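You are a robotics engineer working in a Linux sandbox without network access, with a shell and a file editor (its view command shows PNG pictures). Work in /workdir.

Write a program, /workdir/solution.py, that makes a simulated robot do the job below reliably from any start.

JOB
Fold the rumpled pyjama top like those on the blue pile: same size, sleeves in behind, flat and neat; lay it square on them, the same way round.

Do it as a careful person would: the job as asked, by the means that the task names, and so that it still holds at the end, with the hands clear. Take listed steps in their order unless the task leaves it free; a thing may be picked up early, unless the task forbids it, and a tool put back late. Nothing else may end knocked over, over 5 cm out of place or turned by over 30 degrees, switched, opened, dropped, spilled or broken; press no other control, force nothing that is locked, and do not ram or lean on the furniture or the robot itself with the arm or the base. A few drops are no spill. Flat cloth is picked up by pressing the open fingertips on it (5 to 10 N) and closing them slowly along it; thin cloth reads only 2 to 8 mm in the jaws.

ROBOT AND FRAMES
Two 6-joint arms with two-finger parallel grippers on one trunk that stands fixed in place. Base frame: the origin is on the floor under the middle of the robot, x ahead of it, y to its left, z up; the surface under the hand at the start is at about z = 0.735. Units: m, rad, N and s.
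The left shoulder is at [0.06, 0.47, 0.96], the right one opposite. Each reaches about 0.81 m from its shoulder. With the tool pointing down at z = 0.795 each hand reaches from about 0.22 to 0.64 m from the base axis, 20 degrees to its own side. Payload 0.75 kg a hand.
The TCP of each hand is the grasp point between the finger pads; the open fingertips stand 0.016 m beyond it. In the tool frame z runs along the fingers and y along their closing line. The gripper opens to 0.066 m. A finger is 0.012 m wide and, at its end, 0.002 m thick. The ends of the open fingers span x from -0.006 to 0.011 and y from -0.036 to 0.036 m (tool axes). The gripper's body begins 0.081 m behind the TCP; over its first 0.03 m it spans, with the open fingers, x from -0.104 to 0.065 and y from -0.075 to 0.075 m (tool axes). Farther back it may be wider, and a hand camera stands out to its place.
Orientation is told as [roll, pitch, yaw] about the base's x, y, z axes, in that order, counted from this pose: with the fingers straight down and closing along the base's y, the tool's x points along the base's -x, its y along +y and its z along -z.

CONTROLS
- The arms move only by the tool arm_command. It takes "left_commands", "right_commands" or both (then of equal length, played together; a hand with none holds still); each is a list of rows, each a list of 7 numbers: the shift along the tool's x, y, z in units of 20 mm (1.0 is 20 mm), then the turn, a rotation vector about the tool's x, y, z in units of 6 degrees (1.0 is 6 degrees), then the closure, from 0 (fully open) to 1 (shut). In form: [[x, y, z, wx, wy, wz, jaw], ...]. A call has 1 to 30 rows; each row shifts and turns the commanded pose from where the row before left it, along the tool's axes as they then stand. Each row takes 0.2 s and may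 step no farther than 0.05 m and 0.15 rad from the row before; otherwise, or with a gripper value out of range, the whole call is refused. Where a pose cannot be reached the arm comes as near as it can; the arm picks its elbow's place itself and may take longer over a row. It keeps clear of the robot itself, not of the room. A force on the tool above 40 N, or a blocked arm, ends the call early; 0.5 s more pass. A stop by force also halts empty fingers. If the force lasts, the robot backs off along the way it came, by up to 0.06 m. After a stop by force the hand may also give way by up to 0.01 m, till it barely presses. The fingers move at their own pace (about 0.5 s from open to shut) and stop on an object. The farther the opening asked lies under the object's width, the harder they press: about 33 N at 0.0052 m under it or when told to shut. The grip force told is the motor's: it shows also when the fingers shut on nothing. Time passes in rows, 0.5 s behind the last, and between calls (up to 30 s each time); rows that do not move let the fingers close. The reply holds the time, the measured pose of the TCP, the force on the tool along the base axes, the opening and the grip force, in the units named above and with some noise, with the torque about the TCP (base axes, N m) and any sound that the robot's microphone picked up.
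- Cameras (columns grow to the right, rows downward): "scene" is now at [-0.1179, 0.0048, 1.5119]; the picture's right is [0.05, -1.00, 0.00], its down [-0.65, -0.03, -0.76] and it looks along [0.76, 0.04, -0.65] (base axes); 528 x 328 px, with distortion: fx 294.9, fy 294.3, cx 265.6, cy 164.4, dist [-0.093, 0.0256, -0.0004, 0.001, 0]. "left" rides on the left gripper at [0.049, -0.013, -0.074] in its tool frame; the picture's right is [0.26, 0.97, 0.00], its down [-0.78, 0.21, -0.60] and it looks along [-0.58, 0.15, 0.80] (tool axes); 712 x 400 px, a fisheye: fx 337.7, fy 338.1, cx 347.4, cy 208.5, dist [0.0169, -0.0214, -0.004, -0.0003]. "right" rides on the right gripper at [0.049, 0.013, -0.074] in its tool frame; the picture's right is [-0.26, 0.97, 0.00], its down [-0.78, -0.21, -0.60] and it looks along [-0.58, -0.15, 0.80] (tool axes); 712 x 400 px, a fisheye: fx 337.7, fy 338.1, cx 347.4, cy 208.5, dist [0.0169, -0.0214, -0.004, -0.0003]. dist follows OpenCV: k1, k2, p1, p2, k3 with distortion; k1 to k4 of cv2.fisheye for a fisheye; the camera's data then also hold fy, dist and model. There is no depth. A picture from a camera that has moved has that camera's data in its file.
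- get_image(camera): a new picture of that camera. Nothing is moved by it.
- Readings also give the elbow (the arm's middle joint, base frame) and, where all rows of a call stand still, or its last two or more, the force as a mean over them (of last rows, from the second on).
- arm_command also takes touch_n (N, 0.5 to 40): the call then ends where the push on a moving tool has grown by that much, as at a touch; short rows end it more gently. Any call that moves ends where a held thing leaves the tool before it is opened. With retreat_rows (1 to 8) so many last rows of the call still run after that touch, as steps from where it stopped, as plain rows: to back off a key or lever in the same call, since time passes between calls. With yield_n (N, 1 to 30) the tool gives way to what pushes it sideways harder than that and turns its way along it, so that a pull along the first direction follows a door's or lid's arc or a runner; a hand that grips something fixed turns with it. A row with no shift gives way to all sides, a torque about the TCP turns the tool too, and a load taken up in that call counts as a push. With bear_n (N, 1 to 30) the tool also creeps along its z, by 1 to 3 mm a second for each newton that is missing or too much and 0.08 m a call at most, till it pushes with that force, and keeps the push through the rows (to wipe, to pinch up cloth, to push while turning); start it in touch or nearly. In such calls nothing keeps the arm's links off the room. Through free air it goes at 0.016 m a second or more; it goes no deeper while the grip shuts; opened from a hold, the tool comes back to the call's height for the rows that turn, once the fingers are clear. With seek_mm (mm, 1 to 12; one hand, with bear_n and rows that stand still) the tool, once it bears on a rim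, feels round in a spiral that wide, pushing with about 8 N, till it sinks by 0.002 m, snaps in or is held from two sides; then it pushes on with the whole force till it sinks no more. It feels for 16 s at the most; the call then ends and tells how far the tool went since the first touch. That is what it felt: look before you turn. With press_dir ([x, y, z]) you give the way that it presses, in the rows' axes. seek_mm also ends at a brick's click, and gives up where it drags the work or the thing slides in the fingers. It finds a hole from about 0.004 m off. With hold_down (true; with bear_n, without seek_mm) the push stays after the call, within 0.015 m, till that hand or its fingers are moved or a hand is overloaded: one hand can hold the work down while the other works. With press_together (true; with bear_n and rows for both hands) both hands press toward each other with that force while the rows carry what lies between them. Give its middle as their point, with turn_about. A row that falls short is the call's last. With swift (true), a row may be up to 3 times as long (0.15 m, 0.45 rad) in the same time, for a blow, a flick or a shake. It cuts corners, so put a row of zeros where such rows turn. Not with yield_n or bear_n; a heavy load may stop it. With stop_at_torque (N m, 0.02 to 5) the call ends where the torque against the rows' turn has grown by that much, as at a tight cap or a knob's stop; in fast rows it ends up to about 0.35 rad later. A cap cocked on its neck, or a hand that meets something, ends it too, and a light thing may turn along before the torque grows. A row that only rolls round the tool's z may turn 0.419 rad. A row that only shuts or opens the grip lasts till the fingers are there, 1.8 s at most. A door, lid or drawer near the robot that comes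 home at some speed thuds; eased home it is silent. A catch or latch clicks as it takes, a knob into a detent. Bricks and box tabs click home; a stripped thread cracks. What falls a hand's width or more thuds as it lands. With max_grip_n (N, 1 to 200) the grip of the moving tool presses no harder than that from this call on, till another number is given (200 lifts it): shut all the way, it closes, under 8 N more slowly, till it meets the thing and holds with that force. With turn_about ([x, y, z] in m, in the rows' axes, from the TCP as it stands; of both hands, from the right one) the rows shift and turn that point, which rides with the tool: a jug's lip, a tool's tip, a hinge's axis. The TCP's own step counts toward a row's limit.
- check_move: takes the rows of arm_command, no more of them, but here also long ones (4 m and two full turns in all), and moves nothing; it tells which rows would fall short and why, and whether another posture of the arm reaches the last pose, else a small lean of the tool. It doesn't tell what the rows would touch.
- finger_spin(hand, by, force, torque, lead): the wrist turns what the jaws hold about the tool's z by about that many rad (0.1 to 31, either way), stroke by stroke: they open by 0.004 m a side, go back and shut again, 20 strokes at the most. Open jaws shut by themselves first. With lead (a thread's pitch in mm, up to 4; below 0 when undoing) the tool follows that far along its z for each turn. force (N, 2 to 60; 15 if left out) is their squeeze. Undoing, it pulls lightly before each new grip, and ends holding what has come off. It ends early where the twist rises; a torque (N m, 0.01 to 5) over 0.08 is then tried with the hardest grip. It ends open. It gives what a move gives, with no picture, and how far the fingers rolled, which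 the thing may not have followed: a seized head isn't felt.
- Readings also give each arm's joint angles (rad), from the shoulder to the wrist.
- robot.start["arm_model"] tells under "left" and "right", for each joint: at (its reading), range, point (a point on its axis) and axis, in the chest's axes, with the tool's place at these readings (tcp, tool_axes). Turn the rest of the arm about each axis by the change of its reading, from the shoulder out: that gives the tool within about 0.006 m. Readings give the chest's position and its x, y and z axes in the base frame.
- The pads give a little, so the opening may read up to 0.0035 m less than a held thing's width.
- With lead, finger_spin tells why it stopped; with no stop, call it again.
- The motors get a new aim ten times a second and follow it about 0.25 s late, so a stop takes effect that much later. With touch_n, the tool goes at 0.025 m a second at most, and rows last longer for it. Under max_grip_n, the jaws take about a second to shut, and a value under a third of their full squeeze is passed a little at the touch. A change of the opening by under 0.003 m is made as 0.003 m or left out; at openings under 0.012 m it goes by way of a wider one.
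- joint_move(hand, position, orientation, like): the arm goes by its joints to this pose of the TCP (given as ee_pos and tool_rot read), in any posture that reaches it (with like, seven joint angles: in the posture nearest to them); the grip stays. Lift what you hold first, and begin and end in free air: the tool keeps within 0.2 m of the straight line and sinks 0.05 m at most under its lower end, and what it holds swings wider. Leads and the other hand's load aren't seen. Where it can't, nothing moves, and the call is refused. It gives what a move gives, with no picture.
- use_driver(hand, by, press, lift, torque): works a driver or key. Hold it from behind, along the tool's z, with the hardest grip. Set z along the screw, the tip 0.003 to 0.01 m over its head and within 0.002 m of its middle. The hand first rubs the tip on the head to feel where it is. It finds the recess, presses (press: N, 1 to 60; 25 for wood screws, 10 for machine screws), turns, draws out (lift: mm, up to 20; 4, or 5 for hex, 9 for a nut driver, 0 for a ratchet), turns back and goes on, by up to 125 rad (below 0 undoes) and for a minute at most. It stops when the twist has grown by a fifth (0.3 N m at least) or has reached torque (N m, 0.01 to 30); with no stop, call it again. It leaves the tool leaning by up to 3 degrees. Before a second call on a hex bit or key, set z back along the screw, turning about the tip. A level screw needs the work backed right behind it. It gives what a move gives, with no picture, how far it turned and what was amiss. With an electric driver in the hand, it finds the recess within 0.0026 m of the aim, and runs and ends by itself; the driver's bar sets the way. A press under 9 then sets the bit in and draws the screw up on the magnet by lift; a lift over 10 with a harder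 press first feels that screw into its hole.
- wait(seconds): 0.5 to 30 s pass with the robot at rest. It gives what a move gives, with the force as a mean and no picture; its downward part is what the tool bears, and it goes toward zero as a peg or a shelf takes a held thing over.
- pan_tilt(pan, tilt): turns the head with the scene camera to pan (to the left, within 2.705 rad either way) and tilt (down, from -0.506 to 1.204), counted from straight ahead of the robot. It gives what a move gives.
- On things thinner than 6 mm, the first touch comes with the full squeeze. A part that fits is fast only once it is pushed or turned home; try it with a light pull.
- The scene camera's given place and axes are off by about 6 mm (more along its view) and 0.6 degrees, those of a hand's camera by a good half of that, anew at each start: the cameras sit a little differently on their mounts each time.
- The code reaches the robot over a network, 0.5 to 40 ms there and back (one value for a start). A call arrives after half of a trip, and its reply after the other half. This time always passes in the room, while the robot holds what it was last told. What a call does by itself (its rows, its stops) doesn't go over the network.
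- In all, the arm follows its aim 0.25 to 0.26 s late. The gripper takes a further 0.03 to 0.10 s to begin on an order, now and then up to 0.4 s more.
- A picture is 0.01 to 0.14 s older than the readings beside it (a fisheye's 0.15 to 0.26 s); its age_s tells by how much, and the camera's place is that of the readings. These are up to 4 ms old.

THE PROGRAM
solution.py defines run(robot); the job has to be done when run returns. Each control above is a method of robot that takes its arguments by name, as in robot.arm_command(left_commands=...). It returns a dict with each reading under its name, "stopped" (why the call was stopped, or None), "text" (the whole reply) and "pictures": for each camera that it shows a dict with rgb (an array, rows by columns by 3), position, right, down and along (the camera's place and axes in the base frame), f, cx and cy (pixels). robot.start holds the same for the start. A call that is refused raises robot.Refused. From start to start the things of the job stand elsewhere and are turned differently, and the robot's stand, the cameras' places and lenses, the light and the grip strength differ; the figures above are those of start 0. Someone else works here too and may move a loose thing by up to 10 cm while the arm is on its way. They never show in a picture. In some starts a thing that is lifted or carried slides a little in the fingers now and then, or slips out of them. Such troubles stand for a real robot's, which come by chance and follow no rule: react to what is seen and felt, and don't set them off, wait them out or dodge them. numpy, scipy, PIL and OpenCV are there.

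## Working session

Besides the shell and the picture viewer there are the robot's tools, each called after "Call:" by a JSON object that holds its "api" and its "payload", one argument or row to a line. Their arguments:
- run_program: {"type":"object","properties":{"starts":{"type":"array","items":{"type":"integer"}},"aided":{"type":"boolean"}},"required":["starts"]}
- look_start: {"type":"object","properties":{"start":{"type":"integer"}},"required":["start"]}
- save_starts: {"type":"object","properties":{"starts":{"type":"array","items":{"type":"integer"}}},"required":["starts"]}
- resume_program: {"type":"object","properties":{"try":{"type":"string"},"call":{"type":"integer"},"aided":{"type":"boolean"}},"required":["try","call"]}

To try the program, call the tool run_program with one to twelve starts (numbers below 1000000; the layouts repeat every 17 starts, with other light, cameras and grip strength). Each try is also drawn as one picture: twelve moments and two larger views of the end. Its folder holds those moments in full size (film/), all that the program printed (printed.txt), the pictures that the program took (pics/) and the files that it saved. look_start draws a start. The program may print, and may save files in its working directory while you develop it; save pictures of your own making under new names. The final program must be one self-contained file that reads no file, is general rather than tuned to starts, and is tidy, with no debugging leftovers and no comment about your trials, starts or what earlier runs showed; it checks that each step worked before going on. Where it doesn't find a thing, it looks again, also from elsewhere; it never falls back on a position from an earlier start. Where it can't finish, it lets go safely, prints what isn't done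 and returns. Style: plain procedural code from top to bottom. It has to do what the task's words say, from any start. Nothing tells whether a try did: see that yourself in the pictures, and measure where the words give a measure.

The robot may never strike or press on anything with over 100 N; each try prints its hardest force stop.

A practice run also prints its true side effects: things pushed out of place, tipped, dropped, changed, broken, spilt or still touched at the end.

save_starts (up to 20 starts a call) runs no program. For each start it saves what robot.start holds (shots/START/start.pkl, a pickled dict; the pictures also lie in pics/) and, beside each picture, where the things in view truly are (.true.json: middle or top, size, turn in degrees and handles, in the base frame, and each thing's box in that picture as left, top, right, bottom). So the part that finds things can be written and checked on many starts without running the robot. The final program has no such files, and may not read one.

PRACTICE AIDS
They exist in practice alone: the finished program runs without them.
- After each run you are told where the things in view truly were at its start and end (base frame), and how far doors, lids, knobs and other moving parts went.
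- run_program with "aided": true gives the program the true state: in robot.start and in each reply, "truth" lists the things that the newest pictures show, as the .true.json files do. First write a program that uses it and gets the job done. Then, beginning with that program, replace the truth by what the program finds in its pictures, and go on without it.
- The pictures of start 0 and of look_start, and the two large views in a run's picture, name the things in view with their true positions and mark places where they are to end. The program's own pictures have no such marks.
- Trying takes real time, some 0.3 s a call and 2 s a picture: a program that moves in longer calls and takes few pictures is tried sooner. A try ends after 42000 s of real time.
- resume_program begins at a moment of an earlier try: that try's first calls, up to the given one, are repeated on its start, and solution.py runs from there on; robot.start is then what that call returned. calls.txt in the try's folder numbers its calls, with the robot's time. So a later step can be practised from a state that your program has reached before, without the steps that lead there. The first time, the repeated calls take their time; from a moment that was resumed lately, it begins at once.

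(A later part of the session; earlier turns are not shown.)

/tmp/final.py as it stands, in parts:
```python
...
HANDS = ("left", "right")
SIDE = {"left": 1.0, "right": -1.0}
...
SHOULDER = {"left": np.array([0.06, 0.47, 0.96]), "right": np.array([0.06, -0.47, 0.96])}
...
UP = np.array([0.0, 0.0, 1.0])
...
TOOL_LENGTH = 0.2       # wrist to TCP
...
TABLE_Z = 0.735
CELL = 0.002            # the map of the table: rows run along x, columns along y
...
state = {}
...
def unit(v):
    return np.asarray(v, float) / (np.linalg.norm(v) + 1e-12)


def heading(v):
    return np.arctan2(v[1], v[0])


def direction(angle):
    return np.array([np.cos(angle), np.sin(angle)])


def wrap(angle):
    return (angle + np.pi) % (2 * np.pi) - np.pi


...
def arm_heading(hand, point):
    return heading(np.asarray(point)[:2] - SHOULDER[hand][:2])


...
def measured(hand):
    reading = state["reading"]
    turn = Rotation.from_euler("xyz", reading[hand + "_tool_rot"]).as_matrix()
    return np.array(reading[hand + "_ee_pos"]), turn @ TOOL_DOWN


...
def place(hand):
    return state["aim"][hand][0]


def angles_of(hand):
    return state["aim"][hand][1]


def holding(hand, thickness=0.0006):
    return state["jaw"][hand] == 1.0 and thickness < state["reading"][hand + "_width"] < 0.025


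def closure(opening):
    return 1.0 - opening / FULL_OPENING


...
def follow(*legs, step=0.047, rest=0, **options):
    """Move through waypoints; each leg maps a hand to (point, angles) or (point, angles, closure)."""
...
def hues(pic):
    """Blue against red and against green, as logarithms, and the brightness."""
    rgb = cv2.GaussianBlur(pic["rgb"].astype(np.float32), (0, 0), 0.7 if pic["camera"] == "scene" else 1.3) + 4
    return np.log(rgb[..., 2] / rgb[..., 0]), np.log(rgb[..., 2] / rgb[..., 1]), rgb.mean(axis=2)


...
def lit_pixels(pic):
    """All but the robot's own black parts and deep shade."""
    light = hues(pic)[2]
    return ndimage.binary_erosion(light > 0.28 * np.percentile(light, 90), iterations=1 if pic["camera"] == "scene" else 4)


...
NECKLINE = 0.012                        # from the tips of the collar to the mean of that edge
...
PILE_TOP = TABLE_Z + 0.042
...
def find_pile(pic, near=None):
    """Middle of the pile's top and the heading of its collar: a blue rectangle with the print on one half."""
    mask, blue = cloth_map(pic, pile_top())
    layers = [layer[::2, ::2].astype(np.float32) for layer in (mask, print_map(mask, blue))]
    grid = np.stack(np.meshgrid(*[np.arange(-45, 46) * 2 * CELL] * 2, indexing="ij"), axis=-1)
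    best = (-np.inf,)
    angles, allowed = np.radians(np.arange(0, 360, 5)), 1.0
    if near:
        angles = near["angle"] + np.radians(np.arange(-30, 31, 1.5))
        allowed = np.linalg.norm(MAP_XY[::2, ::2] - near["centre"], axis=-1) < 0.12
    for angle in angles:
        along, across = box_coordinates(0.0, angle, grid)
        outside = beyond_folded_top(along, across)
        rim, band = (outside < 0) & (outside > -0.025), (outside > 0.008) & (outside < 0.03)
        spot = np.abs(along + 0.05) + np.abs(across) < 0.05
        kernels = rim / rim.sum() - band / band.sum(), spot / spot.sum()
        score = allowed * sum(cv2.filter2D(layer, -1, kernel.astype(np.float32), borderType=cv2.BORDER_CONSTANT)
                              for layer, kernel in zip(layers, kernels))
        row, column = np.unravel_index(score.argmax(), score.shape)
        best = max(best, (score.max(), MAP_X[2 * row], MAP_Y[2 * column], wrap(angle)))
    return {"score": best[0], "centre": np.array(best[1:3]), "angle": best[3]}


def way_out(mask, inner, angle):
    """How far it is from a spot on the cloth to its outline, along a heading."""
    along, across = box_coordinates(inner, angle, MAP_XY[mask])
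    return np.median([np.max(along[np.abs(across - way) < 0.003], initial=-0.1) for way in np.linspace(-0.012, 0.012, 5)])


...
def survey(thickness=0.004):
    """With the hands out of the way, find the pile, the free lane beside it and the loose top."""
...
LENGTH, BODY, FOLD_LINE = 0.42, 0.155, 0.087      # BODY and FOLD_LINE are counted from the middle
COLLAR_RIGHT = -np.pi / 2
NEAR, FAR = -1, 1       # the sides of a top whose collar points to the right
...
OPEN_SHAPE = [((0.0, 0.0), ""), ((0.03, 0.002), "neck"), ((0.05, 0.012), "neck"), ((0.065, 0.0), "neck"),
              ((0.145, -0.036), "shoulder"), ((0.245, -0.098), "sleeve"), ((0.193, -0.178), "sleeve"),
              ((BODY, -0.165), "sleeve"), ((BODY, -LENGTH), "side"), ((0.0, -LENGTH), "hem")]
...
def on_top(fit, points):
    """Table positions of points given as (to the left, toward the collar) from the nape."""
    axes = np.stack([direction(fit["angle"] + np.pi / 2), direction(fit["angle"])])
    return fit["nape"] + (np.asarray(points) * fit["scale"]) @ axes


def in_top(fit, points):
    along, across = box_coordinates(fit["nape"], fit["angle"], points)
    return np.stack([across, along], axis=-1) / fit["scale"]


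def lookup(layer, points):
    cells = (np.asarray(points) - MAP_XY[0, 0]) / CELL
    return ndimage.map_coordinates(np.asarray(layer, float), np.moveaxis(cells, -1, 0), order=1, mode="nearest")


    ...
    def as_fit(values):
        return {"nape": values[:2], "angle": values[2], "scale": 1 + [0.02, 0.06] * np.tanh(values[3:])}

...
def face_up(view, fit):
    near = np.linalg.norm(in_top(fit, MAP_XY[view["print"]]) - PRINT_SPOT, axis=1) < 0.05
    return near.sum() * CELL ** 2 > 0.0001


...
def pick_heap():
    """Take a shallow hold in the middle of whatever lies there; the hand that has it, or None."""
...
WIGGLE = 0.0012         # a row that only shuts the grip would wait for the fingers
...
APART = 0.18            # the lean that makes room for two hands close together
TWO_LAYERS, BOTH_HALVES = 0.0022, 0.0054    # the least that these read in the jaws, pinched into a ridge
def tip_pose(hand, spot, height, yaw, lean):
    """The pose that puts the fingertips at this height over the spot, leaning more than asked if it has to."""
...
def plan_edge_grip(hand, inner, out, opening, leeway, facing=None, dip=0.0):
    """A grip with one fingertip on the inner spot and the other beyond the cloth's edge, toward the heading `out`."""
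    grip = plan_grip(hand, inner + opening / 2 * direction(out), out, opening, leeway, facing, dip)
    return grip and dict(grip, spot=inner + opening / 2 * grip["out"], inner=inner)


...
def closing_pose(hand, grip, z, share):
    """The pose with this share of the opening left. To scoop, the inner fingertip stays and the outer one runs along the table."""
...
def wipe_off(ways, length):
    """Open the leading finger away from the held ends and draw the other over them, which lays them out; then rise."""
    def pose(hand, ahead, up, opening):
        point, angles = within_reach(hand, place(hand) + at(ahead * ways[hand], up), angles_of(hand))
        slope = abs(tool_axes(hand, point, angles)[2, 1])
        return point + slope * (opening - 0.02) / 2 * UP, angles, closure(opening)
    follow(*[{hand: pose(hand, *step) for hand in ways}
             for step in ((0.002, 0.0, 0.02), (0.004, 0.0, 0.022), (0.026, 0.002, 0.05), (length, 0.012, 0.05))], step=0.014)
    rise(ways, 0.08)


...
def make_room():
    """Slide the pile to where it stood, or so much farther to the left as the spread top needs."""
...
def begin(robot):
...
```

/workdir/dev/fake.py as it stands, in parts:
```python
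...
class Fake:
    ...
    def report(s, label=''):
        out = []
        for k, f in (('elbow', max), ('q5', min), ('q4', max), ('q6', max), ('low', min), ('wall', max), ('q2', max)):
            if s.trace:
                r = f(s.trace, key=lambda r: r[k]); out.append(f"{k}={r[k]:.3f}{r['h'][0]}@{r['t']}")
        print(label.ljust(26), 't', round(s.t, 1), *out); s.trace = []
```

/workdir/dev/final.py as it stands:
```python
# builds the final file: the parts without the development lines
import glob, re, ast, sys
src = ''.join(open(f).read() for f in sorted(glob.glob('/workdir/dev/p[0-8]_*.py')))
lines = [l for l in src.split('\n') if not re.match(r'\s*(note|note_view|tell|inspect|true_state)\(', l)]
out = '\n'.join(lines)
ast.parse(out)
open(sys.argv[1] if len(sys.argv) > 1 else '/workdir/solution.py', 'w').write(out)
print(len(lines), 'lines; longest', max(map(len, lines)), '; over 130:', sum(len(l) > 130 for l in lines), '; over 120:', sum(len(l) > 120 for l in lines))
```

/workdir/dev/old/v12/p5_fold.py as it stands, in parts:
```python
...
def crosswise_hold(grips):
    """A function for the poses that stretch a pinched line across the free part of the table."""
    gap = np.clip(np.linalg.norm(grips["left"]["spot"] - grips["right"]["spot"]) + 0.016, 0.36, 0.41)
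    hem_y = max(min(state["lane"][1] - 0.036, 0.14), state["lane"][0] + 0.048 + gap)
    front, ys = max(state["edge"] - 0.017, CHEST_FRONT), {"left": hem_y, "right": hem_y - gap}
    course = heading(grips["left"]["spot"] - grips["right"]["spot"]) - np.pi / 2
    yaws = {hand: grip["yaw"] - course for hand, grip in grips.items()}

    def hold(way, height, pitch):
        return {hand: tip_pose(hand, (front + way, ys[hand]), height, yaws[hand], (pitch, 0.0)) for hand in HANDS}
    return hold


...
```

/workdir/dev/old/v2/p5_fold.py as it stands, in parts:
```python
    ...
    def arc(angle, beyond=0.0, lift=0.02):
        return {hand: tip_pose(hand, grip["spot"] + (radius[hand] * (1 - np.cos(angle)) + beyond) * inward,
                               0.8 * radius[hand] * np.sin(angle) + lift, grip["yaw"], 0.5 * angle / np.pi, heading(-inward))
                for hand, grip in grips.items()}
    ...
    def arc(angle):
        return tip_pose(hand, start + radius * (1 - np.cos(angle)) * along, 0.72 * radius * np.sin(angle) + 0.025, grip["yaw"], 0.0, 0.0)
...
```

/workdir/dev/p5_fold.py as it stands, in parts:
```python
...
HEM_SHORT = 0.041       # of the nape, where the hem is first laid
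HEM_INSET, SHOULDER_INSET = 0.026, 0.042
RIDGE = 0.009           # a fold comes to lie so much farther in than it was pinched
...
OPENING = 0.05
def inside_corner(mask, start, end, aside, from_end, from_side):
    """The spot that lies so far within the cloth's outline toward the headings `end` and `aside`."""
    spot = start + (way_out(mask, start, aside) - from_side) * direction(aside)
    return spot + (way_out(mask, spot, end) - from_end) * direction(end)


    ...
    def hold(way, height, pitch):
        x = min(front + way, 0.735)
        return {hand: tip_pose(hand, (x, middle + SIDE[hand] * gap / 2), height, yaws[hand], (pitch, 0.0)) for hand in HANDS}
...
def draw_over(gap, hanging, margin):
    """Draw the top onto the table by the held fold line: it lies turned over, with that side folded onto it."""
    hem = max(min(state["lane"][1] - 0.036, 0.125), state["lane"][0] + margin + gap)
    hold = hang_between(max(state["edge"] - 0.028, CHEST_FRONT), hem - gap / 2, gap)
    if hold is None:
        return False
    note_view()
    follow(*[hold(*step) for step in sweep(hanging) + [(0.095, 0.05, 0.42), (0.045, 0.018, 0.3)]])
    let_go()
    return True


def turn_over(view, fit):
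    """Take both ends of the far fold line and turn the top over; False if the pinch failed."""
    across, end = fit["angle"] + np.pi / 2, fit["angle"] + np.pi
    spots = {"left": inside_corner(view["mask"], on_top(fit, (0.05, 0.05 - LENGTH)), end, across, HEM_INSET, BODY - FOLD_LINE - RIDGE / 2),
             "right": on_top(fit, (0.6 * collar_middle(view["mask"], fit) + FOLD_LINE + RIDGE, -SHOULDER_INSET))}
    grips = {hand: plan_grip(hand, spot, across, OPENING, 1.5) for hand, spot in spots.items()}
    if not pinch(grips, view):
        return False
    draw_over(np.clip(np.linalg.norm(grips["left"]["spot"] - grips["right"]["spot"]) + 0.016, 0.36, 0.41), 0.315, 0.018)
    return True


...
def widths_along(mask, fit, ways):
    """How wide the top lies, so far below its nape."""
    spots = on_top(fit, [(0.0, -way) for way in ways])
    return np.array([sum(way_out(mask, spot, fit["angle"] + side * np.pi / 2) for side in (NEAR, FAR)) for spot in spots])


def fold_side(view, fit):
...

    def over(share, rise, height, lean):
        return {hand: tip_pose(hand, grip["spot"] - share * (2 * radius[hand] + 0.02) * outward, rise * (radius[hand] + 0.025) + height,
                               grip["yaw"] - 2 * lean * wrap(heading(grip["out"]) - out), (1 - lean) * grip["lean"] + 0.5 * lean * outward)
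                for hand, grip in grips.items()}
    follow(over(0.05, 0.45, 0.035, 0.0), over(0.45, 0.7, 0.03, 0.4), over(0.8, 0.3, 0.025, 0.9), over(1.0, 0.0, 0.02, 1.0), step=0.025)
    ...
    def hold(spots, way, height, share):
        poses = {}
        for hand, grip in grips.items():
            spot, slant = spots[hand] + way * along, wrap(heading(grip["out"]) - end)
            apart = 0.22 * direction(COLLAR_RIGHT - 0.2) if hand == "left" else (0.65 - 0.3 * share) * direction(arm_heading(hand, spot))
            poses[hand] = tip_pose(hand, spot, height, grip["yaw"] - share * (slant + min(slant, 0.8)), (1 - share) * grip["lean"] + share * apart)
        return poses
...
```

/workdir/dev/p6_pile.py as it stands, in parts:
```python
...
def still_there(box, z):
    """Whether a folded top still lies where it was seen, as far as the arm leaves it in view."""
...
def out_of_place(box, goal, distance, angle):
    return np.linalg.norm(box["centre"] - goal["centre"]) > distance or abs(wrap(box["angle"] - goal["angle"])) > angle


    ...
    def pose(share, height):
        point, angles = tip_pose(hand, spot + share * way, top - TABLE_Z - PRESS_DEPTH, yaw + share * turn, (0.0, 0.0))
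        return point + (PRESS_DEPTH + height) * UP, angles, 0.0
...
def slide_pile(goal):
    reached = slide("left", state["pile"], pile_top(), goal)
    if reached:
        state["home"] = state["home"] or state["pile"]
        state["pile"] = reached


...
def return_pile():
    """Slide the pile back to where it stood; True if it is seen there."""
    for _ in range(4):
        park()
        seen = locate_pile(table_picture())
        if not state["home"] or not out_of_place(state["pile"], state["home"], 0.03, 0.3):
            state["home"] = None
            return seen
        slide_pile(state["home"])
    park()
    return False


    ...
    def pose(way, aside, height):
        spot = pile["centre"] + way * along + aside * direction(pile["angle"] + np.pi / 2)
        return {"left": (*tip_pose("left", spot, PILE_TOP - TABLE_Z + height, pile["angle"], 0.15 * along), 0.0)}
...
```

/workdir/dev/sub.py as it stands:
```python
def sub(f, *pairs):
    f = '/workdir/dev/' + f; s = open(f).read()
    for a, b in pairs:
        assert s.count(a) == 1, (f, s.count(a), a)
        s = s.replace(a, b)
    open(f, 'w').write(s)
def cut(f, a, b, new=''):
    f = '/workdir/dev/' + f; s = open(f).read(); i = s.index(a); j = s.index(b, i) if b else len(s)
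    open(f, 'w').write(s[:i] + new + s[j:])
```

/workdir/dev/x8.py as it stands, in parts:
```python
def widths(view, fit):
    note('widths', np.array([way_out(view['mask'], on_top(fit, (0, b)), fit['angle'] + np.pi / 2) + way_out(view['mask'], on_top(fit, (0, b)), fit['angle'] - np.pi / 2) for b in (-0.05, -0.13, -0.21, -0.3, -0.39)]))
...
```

```bash
cd /workdir/dev; mkdir -p old/v20; cp p[0-8]_*.py old/v20/; cat > /tmp/e.py <<'EOF'
from sub import *
sub('p6_pile.py',
('''        if not state["home"] or not out_of_place(state["pile"], state["home"], 0.03, 0.3):
            state["home"] = None
            return seen
        slide_pile(state["home"])
''', '''        pile, home = state["pile"], state["home"]
        if not home or not out_of_place(pile, home, 0.03, 0.55):
            state["home"] = None
            return seen
        nearly = not out_of_place(pile, home, 0.1, 0.55)        # a turn on the spot would only twist the top
        slide_pile(dict(home, angle=pile["angle"]) if nearly else home)
'''))
sub('p2_table.py',
('''    return {"score": best[0], "centre": np.array(best[1:3]), "angle": best[3]}
''', '''    centre = np.array(best[1:3])        # the pile's flanks, which show too, draw this toward the camera
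    return {"score": best[0], "centre": centre + 0.013 * unit(centre - pic["position"][:2]), "angle": best[3]}
'''))
sub('p5_fold.py',
('state["lane"][1] - 0.036, 0.125)', 'state["lane"][1] - 0.036, 0.135)'),
('''    draw_over(np.clip(np.linalg.norm(grips["left"]["spot"] - grips["right"]["spot"]) + 0.016, 0.36, 0.41), 0.315, 0.018)
''', '''    gap = np.clip(np.linalg.norm(grips["left"]["spot"] - grips["right"]["spot"]) + 0.016, 0.36, 0.41)
    draw_over(gap, 0.315, 0.02 if face_up(view, fit) else 0.035)
'''))
EOF
PYTHONPATH=. python3 /tmp/e.py; python3 final.py /tmp/f.py; awk 'length>125 {print FILENAME": "FNR": "length": "$0}' /tmp/f.py
```

```text
1571 lines; longest 156 ; over 130: 15 ; over 120: 44
/tmp/f.py: 156: 130:     for joint, lead in ((elbow, 0.007 + 0.01 * ways[1]), (SHOULDER[hand], 0.058 * out - 0.007 + (0.012 + 0.022 * out) * ways[0])):
/tmp/f.py: 175: 129:         parts = 1 + int(max(max(np.linalg.norm(shift) / 0.0499, np.linalg.norm(turn) / 0.149) for shift, turn in steps.values()))
/tmp/f.py: 178: 127:                 row = np.hstack([Rotation.from_rotvec(-turn * part / parts).apply(shift) / 0.02, turn / np.radians(6)]) / parts
/tmp/f.py: 926: 127:     steep = [hand for hand, grip in grips.items() if np.linalg.norm(grip["lean"]) < 0.38]      # a shallow view counts for less
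/tmp/f.py: 928: 127:         grip["offset"] = offsets[hand] if hand in steep else 0.3 * offsets[hand] + 0.6 * sum(offsets[other] for other in steep)
/tmp/f.py: 936: 131:     """The pose with this share of the opening left. To scoop, the inner fingertip stays and the outer one runs along the table."""
/tmp/f.py: 961: 142:             paths[hand].append((point + WIGGLE * measured(hand)[1][:, 0] * (share < 1 and row % 2), angles, closure(share * grip["opening"])))
/tmp/f.py: 965: 128:             follow({hand: (place(hand) + 0.01 * UP, angles_of(hand), closure(grip["opening"])) for hand, grip in grips.items()})
/tmp/f.py: 1086: 139:     spots = {"left": inside_corner(view["mask"], on_top(fit, (0.05, 0.05 - LENGTH)), end, across, HEM_INSET, BODY - FOLD_LINE - RIDGE / 2),
/tmp/f.py: 1145: 136:     grips = {"left": plan_edge_grip("left", hem, out, OPENING, 0.6), "right": plan_edge_grip("right", sleeve, out - 0.25, OPENING, 0.6)}
/tmp/f.py: 1151: 136:         return {hand: tip_pose(hand, grip["spot"] - share * (2 * radius[hand] + 0.02) * outward, rise * (radius[hand] + 0.025) + height,
/tmp/f.py: 1152: 139:                                grip["yaw"] - 2 * lean * wrap(heading(grip["out"]) - out), (1 - lean) * grip["lean"] + 0.5 * lean * outward)
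/tmp/f.py: 1154: 135:     follow(over(0.05, 0.45, 0.035, 0.0), over(0.45, 0.7, 0.03, 0.4), over(0.8, 0.3, 0.025, 0.9), over(1.0, 0.0, 0.02, 1.0), step=0.025)
/tmp/f.py: 1184: 137:             apart = 0.22 * direction(COLLAR_RIGHT - 0.2) if hand == "left" else (0.65 - 0.3 * share) * direction(arm_heading(hand, spot))
/tmp/f.py: 1185: 147:             poses[hand] = tip_pose(hand, spot, height, grip["yaw"] - share * (slant + min(slant, 0.8)), (1 - share) * grip["lean"] + share * apart)
/tmp/f.py: 1192: 156:     hem_middle = in_top(fit, middle + (way_out(mask, middle, end - np.pi / 2) - way_out(mask, middle, end + np.pi / 2)) / 2 * direction(end - np.pi / 2))[0]
/tmp/f.py: 1194: 141:     goals = {hand: on_top(fit, (in_top(fit, grip["inner"])[0] - hem_middle + 0.006 * SIDE[hand], -HEM_SHORT - depths[hand])) + drawn + offset
/tmp/f.py: 1365: 135:         if not all(holding(hand, BOTH_HALVES - 0.0005) for hand in HANDS) or height < 0.1 and not still_there(state["pile"], PILE_TOP):
/tmp/f.py: 1385: 136:             poses[hand] = tip_pose(hand, spot, PILE_TOP - TABLE_Z + share * height, grip["yaw"] + wrap(angle - packet["angle"] - np.pi),
/tmp/f.py: 1386: 129:                                    0.03 * direction(arm_heading(hand, spot)) + APART * direction(angle - SIDE[hand] * np.pi / 2))
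/tmp/f.py: 1405: 136:         pivot = pivot - np.clip(ahead, -0.035, 0.035) * direction(angle) - np.clip(aside[0], -0.02, 0.02) * direction(angle + np.pi / 2)
/tmp/f.py: 1428: 128:     """Whether the top on the pile is smooth, has its print and its collar over the pile's own, and nothing of it sticks out."""
/tmp/f.py: 1476: 133:     return (fit["score"] > 0.66 and widths[:3].min() > 0.153 and widths.max() > 0.162 and widths.min() > 0.142 and widths.max() < 0.2
```

```bash
cd /workdir/runs; for d in 051_start*; do echo $d $(grep " fit " $d/log.txt | tail -1 | sed -E 's/ hem-1.*lane/ lane/; s/mount.*//'); done; for d in 049_start*; do echo $d $(grep " fit " $d/log.txt | tail -1 | sed -E 's/ hem-1.*lane/ lane/; s/mount.*//'); done
```

```text
051_start172 130.2 2278 fit 0.98 [ 0.391 -0.275] -91 [1.008 1.006] lane [-0.274 0.297]
051_start173 137.7 2155 fit 0.97 [ 0.382 -0.261] -92 [0.987 1.023] lane [-0.276 0.245]
051_start174 142.1 2222 fit 0.84 [ 0.413 -0.226] -89 [1.016 0.985] lane [-0.214 0.324]
051_start175 149.9 2339 fit 0.94 [ 0.425 -0.272] -83 [0.997 0.994] lane [-0.272 0.281]
051_start176 129.2 2179 fit 0.97 [ 0.375 -0.269] -95 [1.001 1.007] lane [-0.276 0.278]
051_start177 885.3 8356 fit 0.85 [ 0.406 -0.238] -86 [1.018 1.006] lane [-0.218 0.325]
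051_start178 130.9 2157 fit 0.95 [ 0.395 -0.286] -90 [0.995 1.019] lane [-0.272 0.315]
051_start179 526.9 5811 fit 0.93 [ 0.382 -0.28 ] -91 [0.983 1.017] lane [-0.276 0.323]
051_start180 180.1 2782 fit 0.92 [ 0.39 -0.272] -90 [1.001 0.998] lane [-0.27 0.212]
051_start181 125.6 2184 fit 0.90 [ 0.398 -0.271] -89 [0.998 1.009] lane [-0.272 0.236]
051_start182 141.5 2218 fit 0.96 [ 0.375 -0.268] -92 [0.981 0.98 ] lane [-0.27 0.269]
051_start183 138.2 2060 fit 1.00 [ 0.396 -0.278] -89 [0.998 0.996] lane [-0.27 0.272]
049_start136 203.2 3129 fit 0.96 [ 0.408 -0.265] -90 [0.991 0.99 ] lane [-0.266 0.225]
049_start137 129.4 2122 fit 0.97 [ 0.383 -0.281] -91 [0.992 1.009] lane [-0.276 0.302]
049_start139 308.6 4301 fit 0.97 [ 0.386 -0.256] -91 [0.983 1.001] lane [-0.276 0.239]
049_start140 526.1 6232 fit 0.93 [ 0.4 -0.249] -88 [0.998 1.001] lane [-0.218 0.317]
049_start141 204.8 2942 fit 0.97 [ 0.414 -0.273] -87 [1.003 0.987] lane [-0.268 0.277]
049_start143 140.9 2319 fit 0.86 [ 0.406 -0.239] -88 [1.018 0.993] lane [-0.218 0.315]
049_start144 123.7 1670 fit 0.99 [ 0.395 -0.277] -89 [0.992 1.015] lane [-0.272 0.316]
049_start146 129.1 1883 fit 0.92 [ 0.387 -0.269] -90 [0.993 0.995] lane [-0.27 0.206]
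049_start148 142.1 2037 fit 0.95 [ 0.388 -0.271] -92 [0.989 1.004] lane [-0.268 0.265]
049_start149 141.7 2027 fit 0.95 [ 0.388 -0.277] -91 [1.007 1.001] lane [-0.272 0.272]
049_start150 124.9 1806 fit 0.99 [ 0.387 -0.284] -91 [0.995 0.994] lane [-0.272 0.29 ]
049_start152 131.5 1986 fit 0.99 [ 0.396 -0.273] -89 [0.997 1.019] lane [-0.272 0.249]
```

```bash
cd /workdir/dev; awk 'length>120 && length<=125 {print FNR": "length": "$0}' /tmp/f.py
```

```text
73: 122:     out = np.hypot(np.hypot(offset[0], offset[1]) - TOOL_LENGTH * np.sin(tilt) * np.cos(lean), TOOL_LENGTH * np.sin(lean))
360: 123:     return ndimage.binary_erosion(light > 0.28 * np.percentile(light, 90), iterations=1 if pic["camera"] == "scene" else 4)
452: 122:     return np.median([np.max(along[np.abs(across - way) < 0.003], initial=-0.1) for way in np.linspace(-0.012, 0.012, 5)])
456: 122:     """How far the pile and what lies on it reach from the box's middle lines: toward the collar, left, back and right."""
473: 124:         shift = (ahead + NECKLINE - back) * direction(pile["angle"]) + (left - right) * direction(pile["angle"] + np.pi / 2)
553: 123: STRIP_SHAPE = OPEN_SHAPE[:4] + [((FOLD_LINE, -0.014), "shoulder"), ((FOLD_LINE, -LENGTH), "side"), ((0.0, -LENGTH), "hem")]
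574: 122:     return CELL * ndimage.gaussian_filter(ndimage.distance_transform_edt(mask) - ndimage.distance_transform_edt(~mask), 1)
620: 121:         inner, rim, outer = (lookup(depth, on_top(as_fit(values), points + way * normals)) for way in (-0.008, 0, 0.008))
753: 122:     """The lowest tip of what hangs from the holder, as the free hand sees it from above, from below and from close by."""
876: 122:     """The most upright grip that closes along a heading, the fingertip on that side lower by the angle `dip`; or None."""
950: 123:     follow(*[{hand: (*closing_pose(hand, grip, z + height, 1.0), closure(grip["opening"])) for hand, grip in grips.items()}
1000: 125:              for step in ((0.002, 0.0, 0.02), (0.004, 0.0, 0.022), (0.026, 0.002, 0.05), (length, 0.012, 0.05))], step=0.014)
1022: 121:     """The right hand's grip where the fold line meets the far shoulder's seam, if the left hand has the hem below it."""
1037: 123:     """Lift the top and stretch it crosswise; a function for the hands' poses from there on, or None if one has lost it."""
1043: 125:         return {hand: tip_pose(hand, (x, middle + SIDE[hand] * gap / 2), height, yaws[hand], (pitch, 0.0)) for hand in HANDS}
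1121: 122:     """Shake the top out, lay it down and change the holds; True if it was then drawn out with its collar to the right."""
1135: 122:     return np.array([sum(way_out(mask, spot, fit["angle"] + side * np.pi / 2) for side in (NEAR, FAR)) for spot in spots])
1188: 125:     follow(hold(starts, -0.02, 0.1, 0.2), hold(starts, -0.06, 0.215, 0.4), hold(starts, 0.07, 0.14, 0.6), step=0.035, rest=1)
1247: 123:     """A folded top's face in millimetre cells: their places in the box, their log brightness and which are plain cloth."""
1264: 121:             arc[np.rint(70 + depth * (1 - np.cos(turn))).astype(int), np.rint(70 + width * np.sin(turn)).astype(int)] = 1
1441: 122:     return stray < 0.0003 and over[0].max() < 0.036 and over[1:].max() < 0.022 and (over[1] + over[3, ::-1]).max() < 0.028
```

```bash
cd /workdir/dev; cp /tmp/f.py /tmp/f_before.py; cat > /tmp/e.py <<'EOF'
from sub import *
sub('p1_core.py',
('''    out = np.hypot(np.hypot(offset[0], offset[1]) - TOOL_LENGTH * np.sin(tilt) * np.cos(lean), TOOL_LENGTH * np.sin(lean))
''','''    out = np.hypot(np.linalg.norm(offset[:2]) - TOOL_LENGTH * np.sin(tilt) * np.cos(lean), TOOL_LENGTH * np.sin(lean))
'''),
('''    for joint, lead in ((elbow, 0.007 + 0.01 * ways[1]), (SHOULDER[hand], 0.058 * out - 0.007 + (0.012 + 0.022 * out) * ways[0])):
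''','''    for joint, lead in ((elbow, 0.007 + 0.01 * ways[1]),
                        (SHOULDER[hand], 0.058 * out - 0.007 + (0.012 + 0.022 * out) * ways[0])):
'''),
('''        parts = 1 + int(max(max(np.linalg.norm(shift) / 0.0499, np.linalg.norm(turn) / 0.149) for shift, turn in steps.values()))
''','''        parts = 1 + int(max(max(np.linalg.norm(shift) / 0.0499, np.linalg.norm(turn) / 0.149)
                            for shift, turn in steps.values()))
'''),
('''                row = np.hstack([Rotation.from_rotvec(-turn * part / parts).apply(shift) / 0.02, turn / np.radians(6)]) / parts
''','''                turned_back = Rotation.from_rotvec(-turn * part / parts)
                row = np.hstack([turned_back.apply(shift) / 0.02, turn / np.radians(6)]) / parts
'''),
('''    light = hues(pic)[2]
    return ndimage.binary_erosion(light > 0.28 * np.percentile(light, 90), iterations=1 if pic["camera"] == "scene" else 4)
''','''    light, fringe = hues(pic)[2], 1 if pic["camera"] == "scene" else 4
    return ndimage.binary_erosion(light > 0.28 * np.percentile(light, 90), iterations=fringe)
'''))
sub('p2_table.py',
('''    return np.median([np.max(along[np.abs(across - way) < 0.003], initial=-0.1) for way in np.linspace(-0.012, 0.012, 5)])
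''','''    ways = np.linspace(-0.012, 0.012, 5)
    return np.median([np.max(along[np.abs(across - way) < 0.003], initial=-0.1) for way in ways])
'''),
('''"""How far the pile and what lies on it reach from the box's middle lines: toward the collar, left, back and right."""''',
 '''"""How far the pile and what lies on it reach from the box's middle lines: ahead, left, back and right."""'''),
('''        shift = (ahead + NECKLINE - back) * direction(pile["angle"]) + (left - right) * direction(pile["angle"] + np.pi / 2)
''','''        shift = ((ahead + NECKLINE - back) * direction(pile["angle"])
                 + (left - right) * direction(pile["angle"] + np.pi / 2))
'''))
sub('p2_zfit.py',
('''STRIP_SHAPE = OPEN_SHAPE[:4] + [((FOLD_LINE, -0.014), "shoulder"), ((FOLD_LINE, -LENGTH), "side"), ((0.0, -LENGTH), "hem")]
''','''STRIP_SHAPE = OPEN_SHAPE[:4] + [((FOLD_LINE, -0.014), "shoulder"), ((FOLD_LINE, -LENGTH), "side")] + OPEN_SHAPE[-1:]
'''),
('''    return CELL * ndimage.gaussian_filter(ndimage.distance_transform_edt(mask) - ndimage.distance_transform_edt(~mask), 1)
''','''    cells = ndimage.distance_transform_edt(mask) - ndimage.distance_transform_edt(~mask)
    return CELL * ndimage.gaussian_filter(cells, 1)
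'''),
('''        inner, rim, outer = (lookup(depth, on_top(as_fit(values), points + way * normals)) for way in (-0.008, 0, 0.008))
''','''        inner, rim, outer = (lookup(depth, on_top(as_fit(values), points + way * normals))
                             for way in (-0.008, 0, 0.008))
'''))
sub('p3_air.py',
('as the free hand sees it from above, from below and from close by.', 'as the free hand sees it from above, below and close by.'))
sub('p4_pinch.py',
('''"""The most upright grip that closes along a heading, the fingertip on that side lower by the angle `dip`; or None."""''',
 '''"""The most upright grip that closes along a heading, its fingertip on that side lower by `dip`; or None."""'''),
('''    steep = [hand for hand, grip in grips.items() if np.linalg.norm(grip["lean"]) < 0.38]      # a shallow view counts for less
    for hand, grip in grips.items():
        grip["offset"] = offsets[hand] if hand in steep else 0.3 * offsets[hand] + 0.6 * sum(offsets[other] for other in steep)
''','''    steep = [hand for hand, grip in grips.items() if np.linalg.norm(grip["lean"]) < 0.38]
    for hand, grip in grips.items():
        grip["offset"] = offsets[hand]
        if hand not in steep:       # a shallow view counts for less
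            grip["offset"] = 0.3 * offsets[hand] + 0.6 * sum(offsets[other] for other in steep)
'''),
('''"""The pose with this share of the opening left. To scoop, the inner fingertip stays and the outer one runs along the table."""''',
 '''"""The pose with this share of the opening left. To scoop, only the outer fingertip moves, along the table."""'''),
('''            paths[hand].append((point + WIGGLE * measured(hand)[1][:, 0] * (share < 1 and row % 2), angles, closure(share * grip["opening"])))
''','''            wiggle = WIGGLE * measured(hand)[1][:, 0] * (share < 1 and row % 2)
            paths[hand].append((point + wiggle, angles, closure(share * grip["opening"])))
'''),
('''            follow({hand: (place(hand) + 0.01 * UP, angles_of(hand), closure(grip["opening"])) for hand, grip in grips.items()})
''','''            follow({hand: (place(hand) + 0.01 * UP, angles_of(hand), closure(grip["opening"]))
                    for hand, grip in grips.items()})
'''),
('''    follow(*[{hand: (*closing_pose(hand, grip, z + height, 1.0), closure(grip["opening"])) for hand, grip in grips.items()}
             for height in (0.028, -0.001)], step=0.016)
''','''    follow(*[{hand: (*closing_pose(hand, grip, z + height, 1.0), closure(grip["opening"]))
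              for hand, grip in grips.items()} for height in (0.028, -0.001)], step=0.016)
'''),
('''    follow(*[{hand: pose(hand, *step) for hand in ways}
             for step in ((0.002, 0.0, 0.02), (0.004, 0.0, 0.022), (0.026, 0.002, 0.05), (length, 0.012, 0.05))], step=0.014)
''','''    steps = (0.002, 0.0, 0.02), (0.004, 0.0, 0.022), (0.026, 0.002, 0.05), (length, 0.012, 0.05)
    follow(*[{hand: pose(hand, *step) for hand in ways} for step in steps], step=0.014)
'''))
sub('p5_fold.py',
('''"""The right hand's grip where the fold line meets the far shoulder's seam, if the left hand has the hem below it."""''',
 '''"""The right hand's grip where the fold line meets the far shoulder, if the left hand has the hem below it."""'''),
('''"""Lift the top and stretch it crosswise; a function for the hands' poses from there on, or None if one has lost it."""''',
 '''"""Lift the top and stretch it crosswise; a function for the hands' next poses, or None if one has lost it."""'''),
('''        return {hand: tip_pose(hand, (x, middle + SIDE[hand] * gap / 2), height, yaws[hand], (pitch, 0.0)) for hand in HANDS}
''','''        return {hand: tip_pose(hand, (x, middle + SIDE[hand] * gap / 2), height, yaws[hand], (pitch, 0.0))
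                for hand in HANDS}
'''),
('''    spots = {"left": inside_corner(view["mask"], on_top(fit, (0.05, 0.05 - LENGTH)), end, across, HEM_INSET, BODY - FOLD_LINE - RIDGE / 2),
''','''    spots = {"left": inside_corner(view["mask"], on_top(fit, (0.05, 0.05 - LENGTH)), end, across,
                                   HEM_INSET, BODY - FOLD_LINE - RIDGE / 2),
'''),
('''"""Shake the top out, lay it down and change the holds; True if it was then drawn out with its collar to the right."""''',
 '''"""Shake the top out, lay it down and change the holds; True if it was then drawn out, collar to the right."""'''),
('''    spots = on_top(fit, [(0.0, -way) for way in ways])
    return np.array([sum(way_out(mask, spot, fit["angle"] + side * np.pi / 2) for side in (NEAR, FAR)) for spot in spots])
''','''    return np.array([sum(way_out(mask, spot, fit["angle"] + side * np.pi / 2) for side in (NEAR, FAR))
                     for spot in on_top(fit, [(0.0, -way) for way in ways])])
'''),
('''    grips = {"left": plan_edge_grip("left", hem, out, OPENING, 0.6), "right": plan_edge_grip("right", sleeve, out - 0.25, OPENING, 0.6)}
''','''    grips = {"left": plan_edge_grip("left", hem, out, OPENING, 0.6),
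             "right": plan_edge_grip("right", sleeve, out - 0.25, OPENING, 0.6)}
'''),
('''    def over(share, rise, height, lean):
        return {hand: tip_pose(hand, grip["spot"] - share * (2 * radius[hand] + 0.02) * outward, rise * (radius[hand] + 0.025) + height,
                               grip["yaw"] - 2 * lean * wrap(heading(grip["out"]) - out), (1 - lean) * grip["lean"] + 0.5 * lean * outward)
''','''    def over(share, arch, height, lean):
        return {hand: tip_pose(hand, grip["spot"] - share * (2 * radius[hand] + 0.02) * outward,
                               arch * (radius[hand] + 0.025) + height,
                               grip["yaw"] - 2 * lean * wrap(heading(grip["out"]) - out),
                               (1 - lean) * grip["lean"] + 0.5 * lean * outward)
'''),
('''    follow(over(0.05, 0.45, 0.035, 0.0), over(0.45, 0.7, 0.03, 0.4), over(0.8, 0.3, 0.025, 0.9), over(1.0, 0.0, 0.02, 1.0), step=0.025)
''','''    follow(over(0.05, 0.45, 0.035, 0.0), over(0.45, 0.7, 0.03, 0.4), over(0.8, 0.3, 0.025, 0.9),
           over(1.0, 0.0, 0.02, 1.0), step=0.025)
'''),
('''            apart = 0.22 * direction(COLLAR_RIGHT - 0.2) if hand == "left" else (0.65 - 0.3 * share) * direction(arm_heading(hand, spot))
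            poses[hand] = tip_pose(hand, spot, height, grip["yaw"] - share * (slant + min(slant, 0.8)), (1 - share) * grip["lean"] + share * apart)
''','''            apart = {"left": 0.22 * direction(COLLAR_RIGHT - 0.2),
                     "right": (0.65 - 0.3 * share) * direction(arm_heading(hand, spot))}
            poses[hand] = tip_pose(hand, spot, height, grip["yaw"] - share * (slant + min(slant, 0.8)),
                                   (1 - share) * grip["lean"] + share * apart[hand])
'''),
('''    follow(hold(starts, -0.02, 0.1, 0.2), hold(starts, -0.06, 0.215, 0.4), hold(starts, 0.07, 0.14, 0.6), step=0.035, rest=1)
''','''    follow(hold(starts, -0.02, 0.1, 0.2), hold(starts, -0.06, 0.215, 0.4), hold(starts, 0.07, 0.14, 0.6),
           step=0.035, rest=1)
'''),
('''    hem_middle = in_top(fit, middle + (way_out(mask, middle, end - np.pi / 2) - way_out(mask, middle, end + np.pi / 2)) / 2 * direction(end - np.pi / 2))[0]
''','''    far, near = (way_out(mask, middle, end - side * np.pi / 2) for side in (FAR, NEAR))
    hem_middle = in_top(fit, middle + (far - near) / 2 * direction(end - np.pi / 2))[0]
'''),
('''    goals = {hand: on_top(fit, (in_top(fit, grip["inner"])[0] - hem_middle + 0.006 * SIDE[hand], -HEM_SHORT - depths[hand])) + drawn + offset
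             for hand, grip in grips.items()}
''','''    across = {hand: in_top(fit, grip["inner"])[0] - hem_middle + 0.006 * SIDE[hand] for hand, grip in grips.items()}
    goals = {hand: on_top(fit, (across[hand], -HEM_SHORT - depths[hand])) + drawn + offset for hand in HANDS}
'''))
sub('p6_pile.py',
('''"""A folded top's face in millimetre cells: their places in the box, their log brightness and which are plain cloth."""''',
 '''"""A folded top's face in millimetre cells: their places in the box, their log brightness and the plain ones."""'''),
('''            arc[np.rint(70 + depth * (1 - np.cos(turn))).astype(int), np.rint(70 + width * np.sin(turn)).astype(int)] = 1
''','''            rows, columns = np.rint([70 + depth * (1 - np.cos(turn)), 70 + width * np.sin(turn)]).astype(int)
            arc[rows, columns] = 1
'''),
('''        if not all(holding(hand, BOTH_HALVES - 0.0005) for hand in HANDS) or height < 0.1 and not still_there(state["pile"], PILE_TOP):
''','''        held = all(holding(hand, BOTH_HALVES - 0.0005) for hand in HANDS)
        if not held or (height < 0.1 and not still_there(state["pile"], PILE_TOP)):
'''),
('''            poses[hand] = tip_pose(hand, spot, PILE_TOP - TABLE_Z + share * height, grip["yaw"] + wrap(angle - packet["angle"] - np.pi),
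                                   0.03 * direction(arm_heading(hand, spot)) + APART * direction(angle - SIDE[hand] * np.pi / 2))
''','''            yaw = grip["yaw"] + wrap(angle - packet["angle"] - np.pi)
            lean = 0.03 * direction(arm_heading(hand, spot)) + APART * direction(angle - SIDE[hand] * np.pi / 2)
            poses[hand] = tip_pose(hand, spot, PILE_TOP - TABLE_Z + share * height, yaw, lean)
'''),
('''        pivot = pivot - np.clip(ahead, -0.035, 0.035) * direction(angle) - np.clip(aside[0], -0.02, 0.02) * direction(angle + np.pi / 2)
''','''        pivot = (pivot - np.clip(ahead, -0.035, 0.035) * direction(angle)
                 - np.clip(aside[0], -0.02, 0.02) * direction(angle + np.pi / 2))
'''),
('''"""Whether the top on the pile is smooth, has its print and its collar over the pile's own, and nothing of it sticks out."""''',
 '''"""Whether the top on the pile is smooth, has its print and collar over the pile's own, and sticks out nowhere."""'''),
('''    return stray < 0.0003 and over[0].max() < 0.036 and over[1:].max() < 0.022 and (over[1] + over[3, ::-1]).max() < 0.028
''','''    wider = over[1] + over[3, ::-1]
    return stray < 0.0003 and over[0].max() < 0.036 and over[1:].max() < 0.022 and wider.max() < 0.028
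'''))
sub('p8_begin.py',
('''    return (fit["score"] > 0.66 and widths[:3].min() > 0.153 and widths.max() > 0.162 and widths.min() > 0.142 and widths.max() < 0.2
''','''    return (fit["score"] > 0.66 and widths[:3].min() > 0.153 and widths.min() > 0.142 and 0.162 < widths.max() < 0.2
'''))
EOF
PYTHONPATH=. python3 /tmp/e.py; python3 final.py /tmp/f.py; awk 'length>120 {print FNR": "length": "$0}' /tmp/f.py; cat undef.py; python3 -m pyflakes /tmp/f.py 2>&1 | head; cat fake.py | head -60
```

```text
1597 lines; longest 120 ; over 130: 0 ; over 120: 0
import ast, builtins, sys, symtable
src = open(sys.argv[1] if len(sys.argv) > 1 else '/workdir/solution.py').read()
top = symtable.symtable(src, 'x', 'exec'); G = {s.get_name() for s in top.get_symbols() if s.is_assigned() or s.is_imported() or s.is_namespace()}
used = set()
def walk(t):
    for s in t.get_symbols():
        if s.is_referenced() and (s.is_global() or t is top):
            used.add(s.get_name())
            if s.get_name() not in G and not hasattr(builtins, s.get_name()): print('undefined', s.get_name(), 'in', t.get_name())
    for c in t.get_children(): walk(c)
walk(top); print('unused', sorted(G - used - {'run'}))
python3.13: No module named pyflakes
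"""Kinematic stand-in for the robot: checks rows, reach and timing offline."""
import pickle, numpy as np
from scipy.spatial.transform import Rotation
DOWN = np.diag([-1.0, 1.0, -1.0])
class Fake:
    class Refused(Exception): pass
    def __init__(s, start=0):
        s.start = pickle.load(open(f'/workdir/shots/{start}/start.pkl', 'rb'))
        s.r = dict(s.start); s.t = 0
        s.P = {h: (np.array(s.start[h + '_ee_pos']), Rotation.from_euler('xyz', s.start[h + '_tool_rot']).as_matrix() @ DOWN) for h in ('left', 'right')}
        s.trace = []
    def arm_command(s, **k):
        for h in s.P:
            rows = k.get(h + '_commands')
            if not rows: continue
            assert len(rows) <= 30
            p, R = s.P[h]
            for r in rows:
                d, w = np.array(r[:3]) * 0.02, np.array(r[3:6]) * np.radians(6)
                f = 3 if k.get('swift') else 1
                assert np.linalg.norm(d) <= 0.05 * f and np.linalg.norm(w) <= 0.15 * f and 0 <= r[6] <= 1, (d, w, r)
                p = p + R @ d; R = R @ Rotation.from_rotvec(w).as_matrix()
                sh = np.array([0.06, 0.47 if h == 'left' else -0.47, 0.96])
                assert np.linalg.norm(p - 0.2 * R[:, 2] - sh) < 0.604
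                w = p - 0.2 * R[:, 2] - sh; d = np.linalg.norm(w); el = np.arcsin(w[2] / d); al = np.arccos(d / 0.606)
                u = w[:2] / np.linalg.norm(w[:2])
                elbow = sh + 0.306 * np.append(u * np.cos(el + al), np.sin(el + al))
                fore = (w + sh - elbow) / np.linalg.norm(w + sh - elbow)
                n = np.array([-u[1], u[0], 0]); dn = np.cross(n, fore); t = R[:, 2]
                q4 = np.arctan2(t @ np.cross(fore, dn), t @ dn); n2 = Rotation.from_rotvec(q4 * fore).apply(n)
                q6 = np.arctan2(np.cross(n2, R[:, 1]) @ t, n2 @ R[:, 1])
                box = np.array([[x, y, z] for x in (-0.115, 0.065) for y in (-0.075, 0.075) for z in (-0.081, -0.13)]) @ R.T + p
                s.trace.append(dict(h=h, t=round(s.t, 1), p=p, elbow=abs(elbow[1]), q5=np.arccos(fore @ t), q4=abs(q4), q6=abs(q6), low=box[:, 2].min() - 0.735, wall=box[:, 1].max(), d=d, q2=el + al))
            s.P[h] = p, R; n = len(rows)
            s.r[h + '_ee_pos'] = list(p); s.r[h + '_tool_rot'] = list(Rotation.from_matrix(R @ DOWN).as_euler('xyz'))
            s.r[h + '_width'] = max(0.003, 0.066 * (1 - rows[-1][6]))
        s.t += 0.2 * n + 0.5
        s.r.update(t=s.t, stopped=None, text='')
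        return dict(s.r)
    def pan_tilt(s, **k): s.t += 1; return dict(s.r)
    def get_image(s, camera): return dict(s.r, pictures=s.start['pictures'])
    def report(s, label=''):
        out = []
        for k, f in (('elbow', max), ('q5', min), ('q4', max), ('q6', max), ('low', min), ('wall', max), ('q2', max)):
            if s.trace:
                r = f(s.trace, key=lambda r: r[k]); out.append(f"{k}={r[k]:.3f}{r['h'][0]}@{r['t']}")
        print(label.ljust(26), 't', round(s.t, 1), *out); s.trace = []
```

```bash
cd /workdir/dev; python3 final.py; python3 undef.py; grep -nE "note|truth|open\(|pickle|print\(" ../solution.py | grep -v "print_\|\"print\""
mkdir -p old/v21; cp p[0-8]_*.py old/v21/; cp ../solution.py old/v21/final.py.txt; cat > /tmp/t.py <<'EOF'
import sys, pickle, numpy as np
sys.path.insert(0,'/workdir'); sys.path.insert(0,'/workdir/dev')
import solution as S
from fake import Fake
r=Fake(0); S.begin(r); v=S.survey(); print(S.state['pile'], S.state['lane'], S.state['edge'])
S.make_room(); print(S.pick_heap()); r.report()
EOF
python3 /tmp/t.py
```

```text
1597 lines; longest 120 ; over 130: 0 ; over 120: 0
unused []
1580:            print("A step was broken off:", error)
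1594:        print("Not done: the top does not lie neatly folded on the pile.")
1596:        print("Not done: the pile is not seen back in its place.")
{'score': np.float32(1.2935479), 'centre': array([0.3777186 , 0.31128545]), 'angle': np.float64(-0.07066009844323533), 'size': array([0.20469497, 0.16417785])} (np.float64(-0.09399999999999964), np.float64(0.20893741140663863)) 0.25
left
                           t 38.2 elbow=0.532r@0 q5=0.697l@24.4 q4=0.032r@0 q6=0.927r@0 low=0.114l@31.7 wall=0.637l@9.9 q2=2.233r@20.6
```

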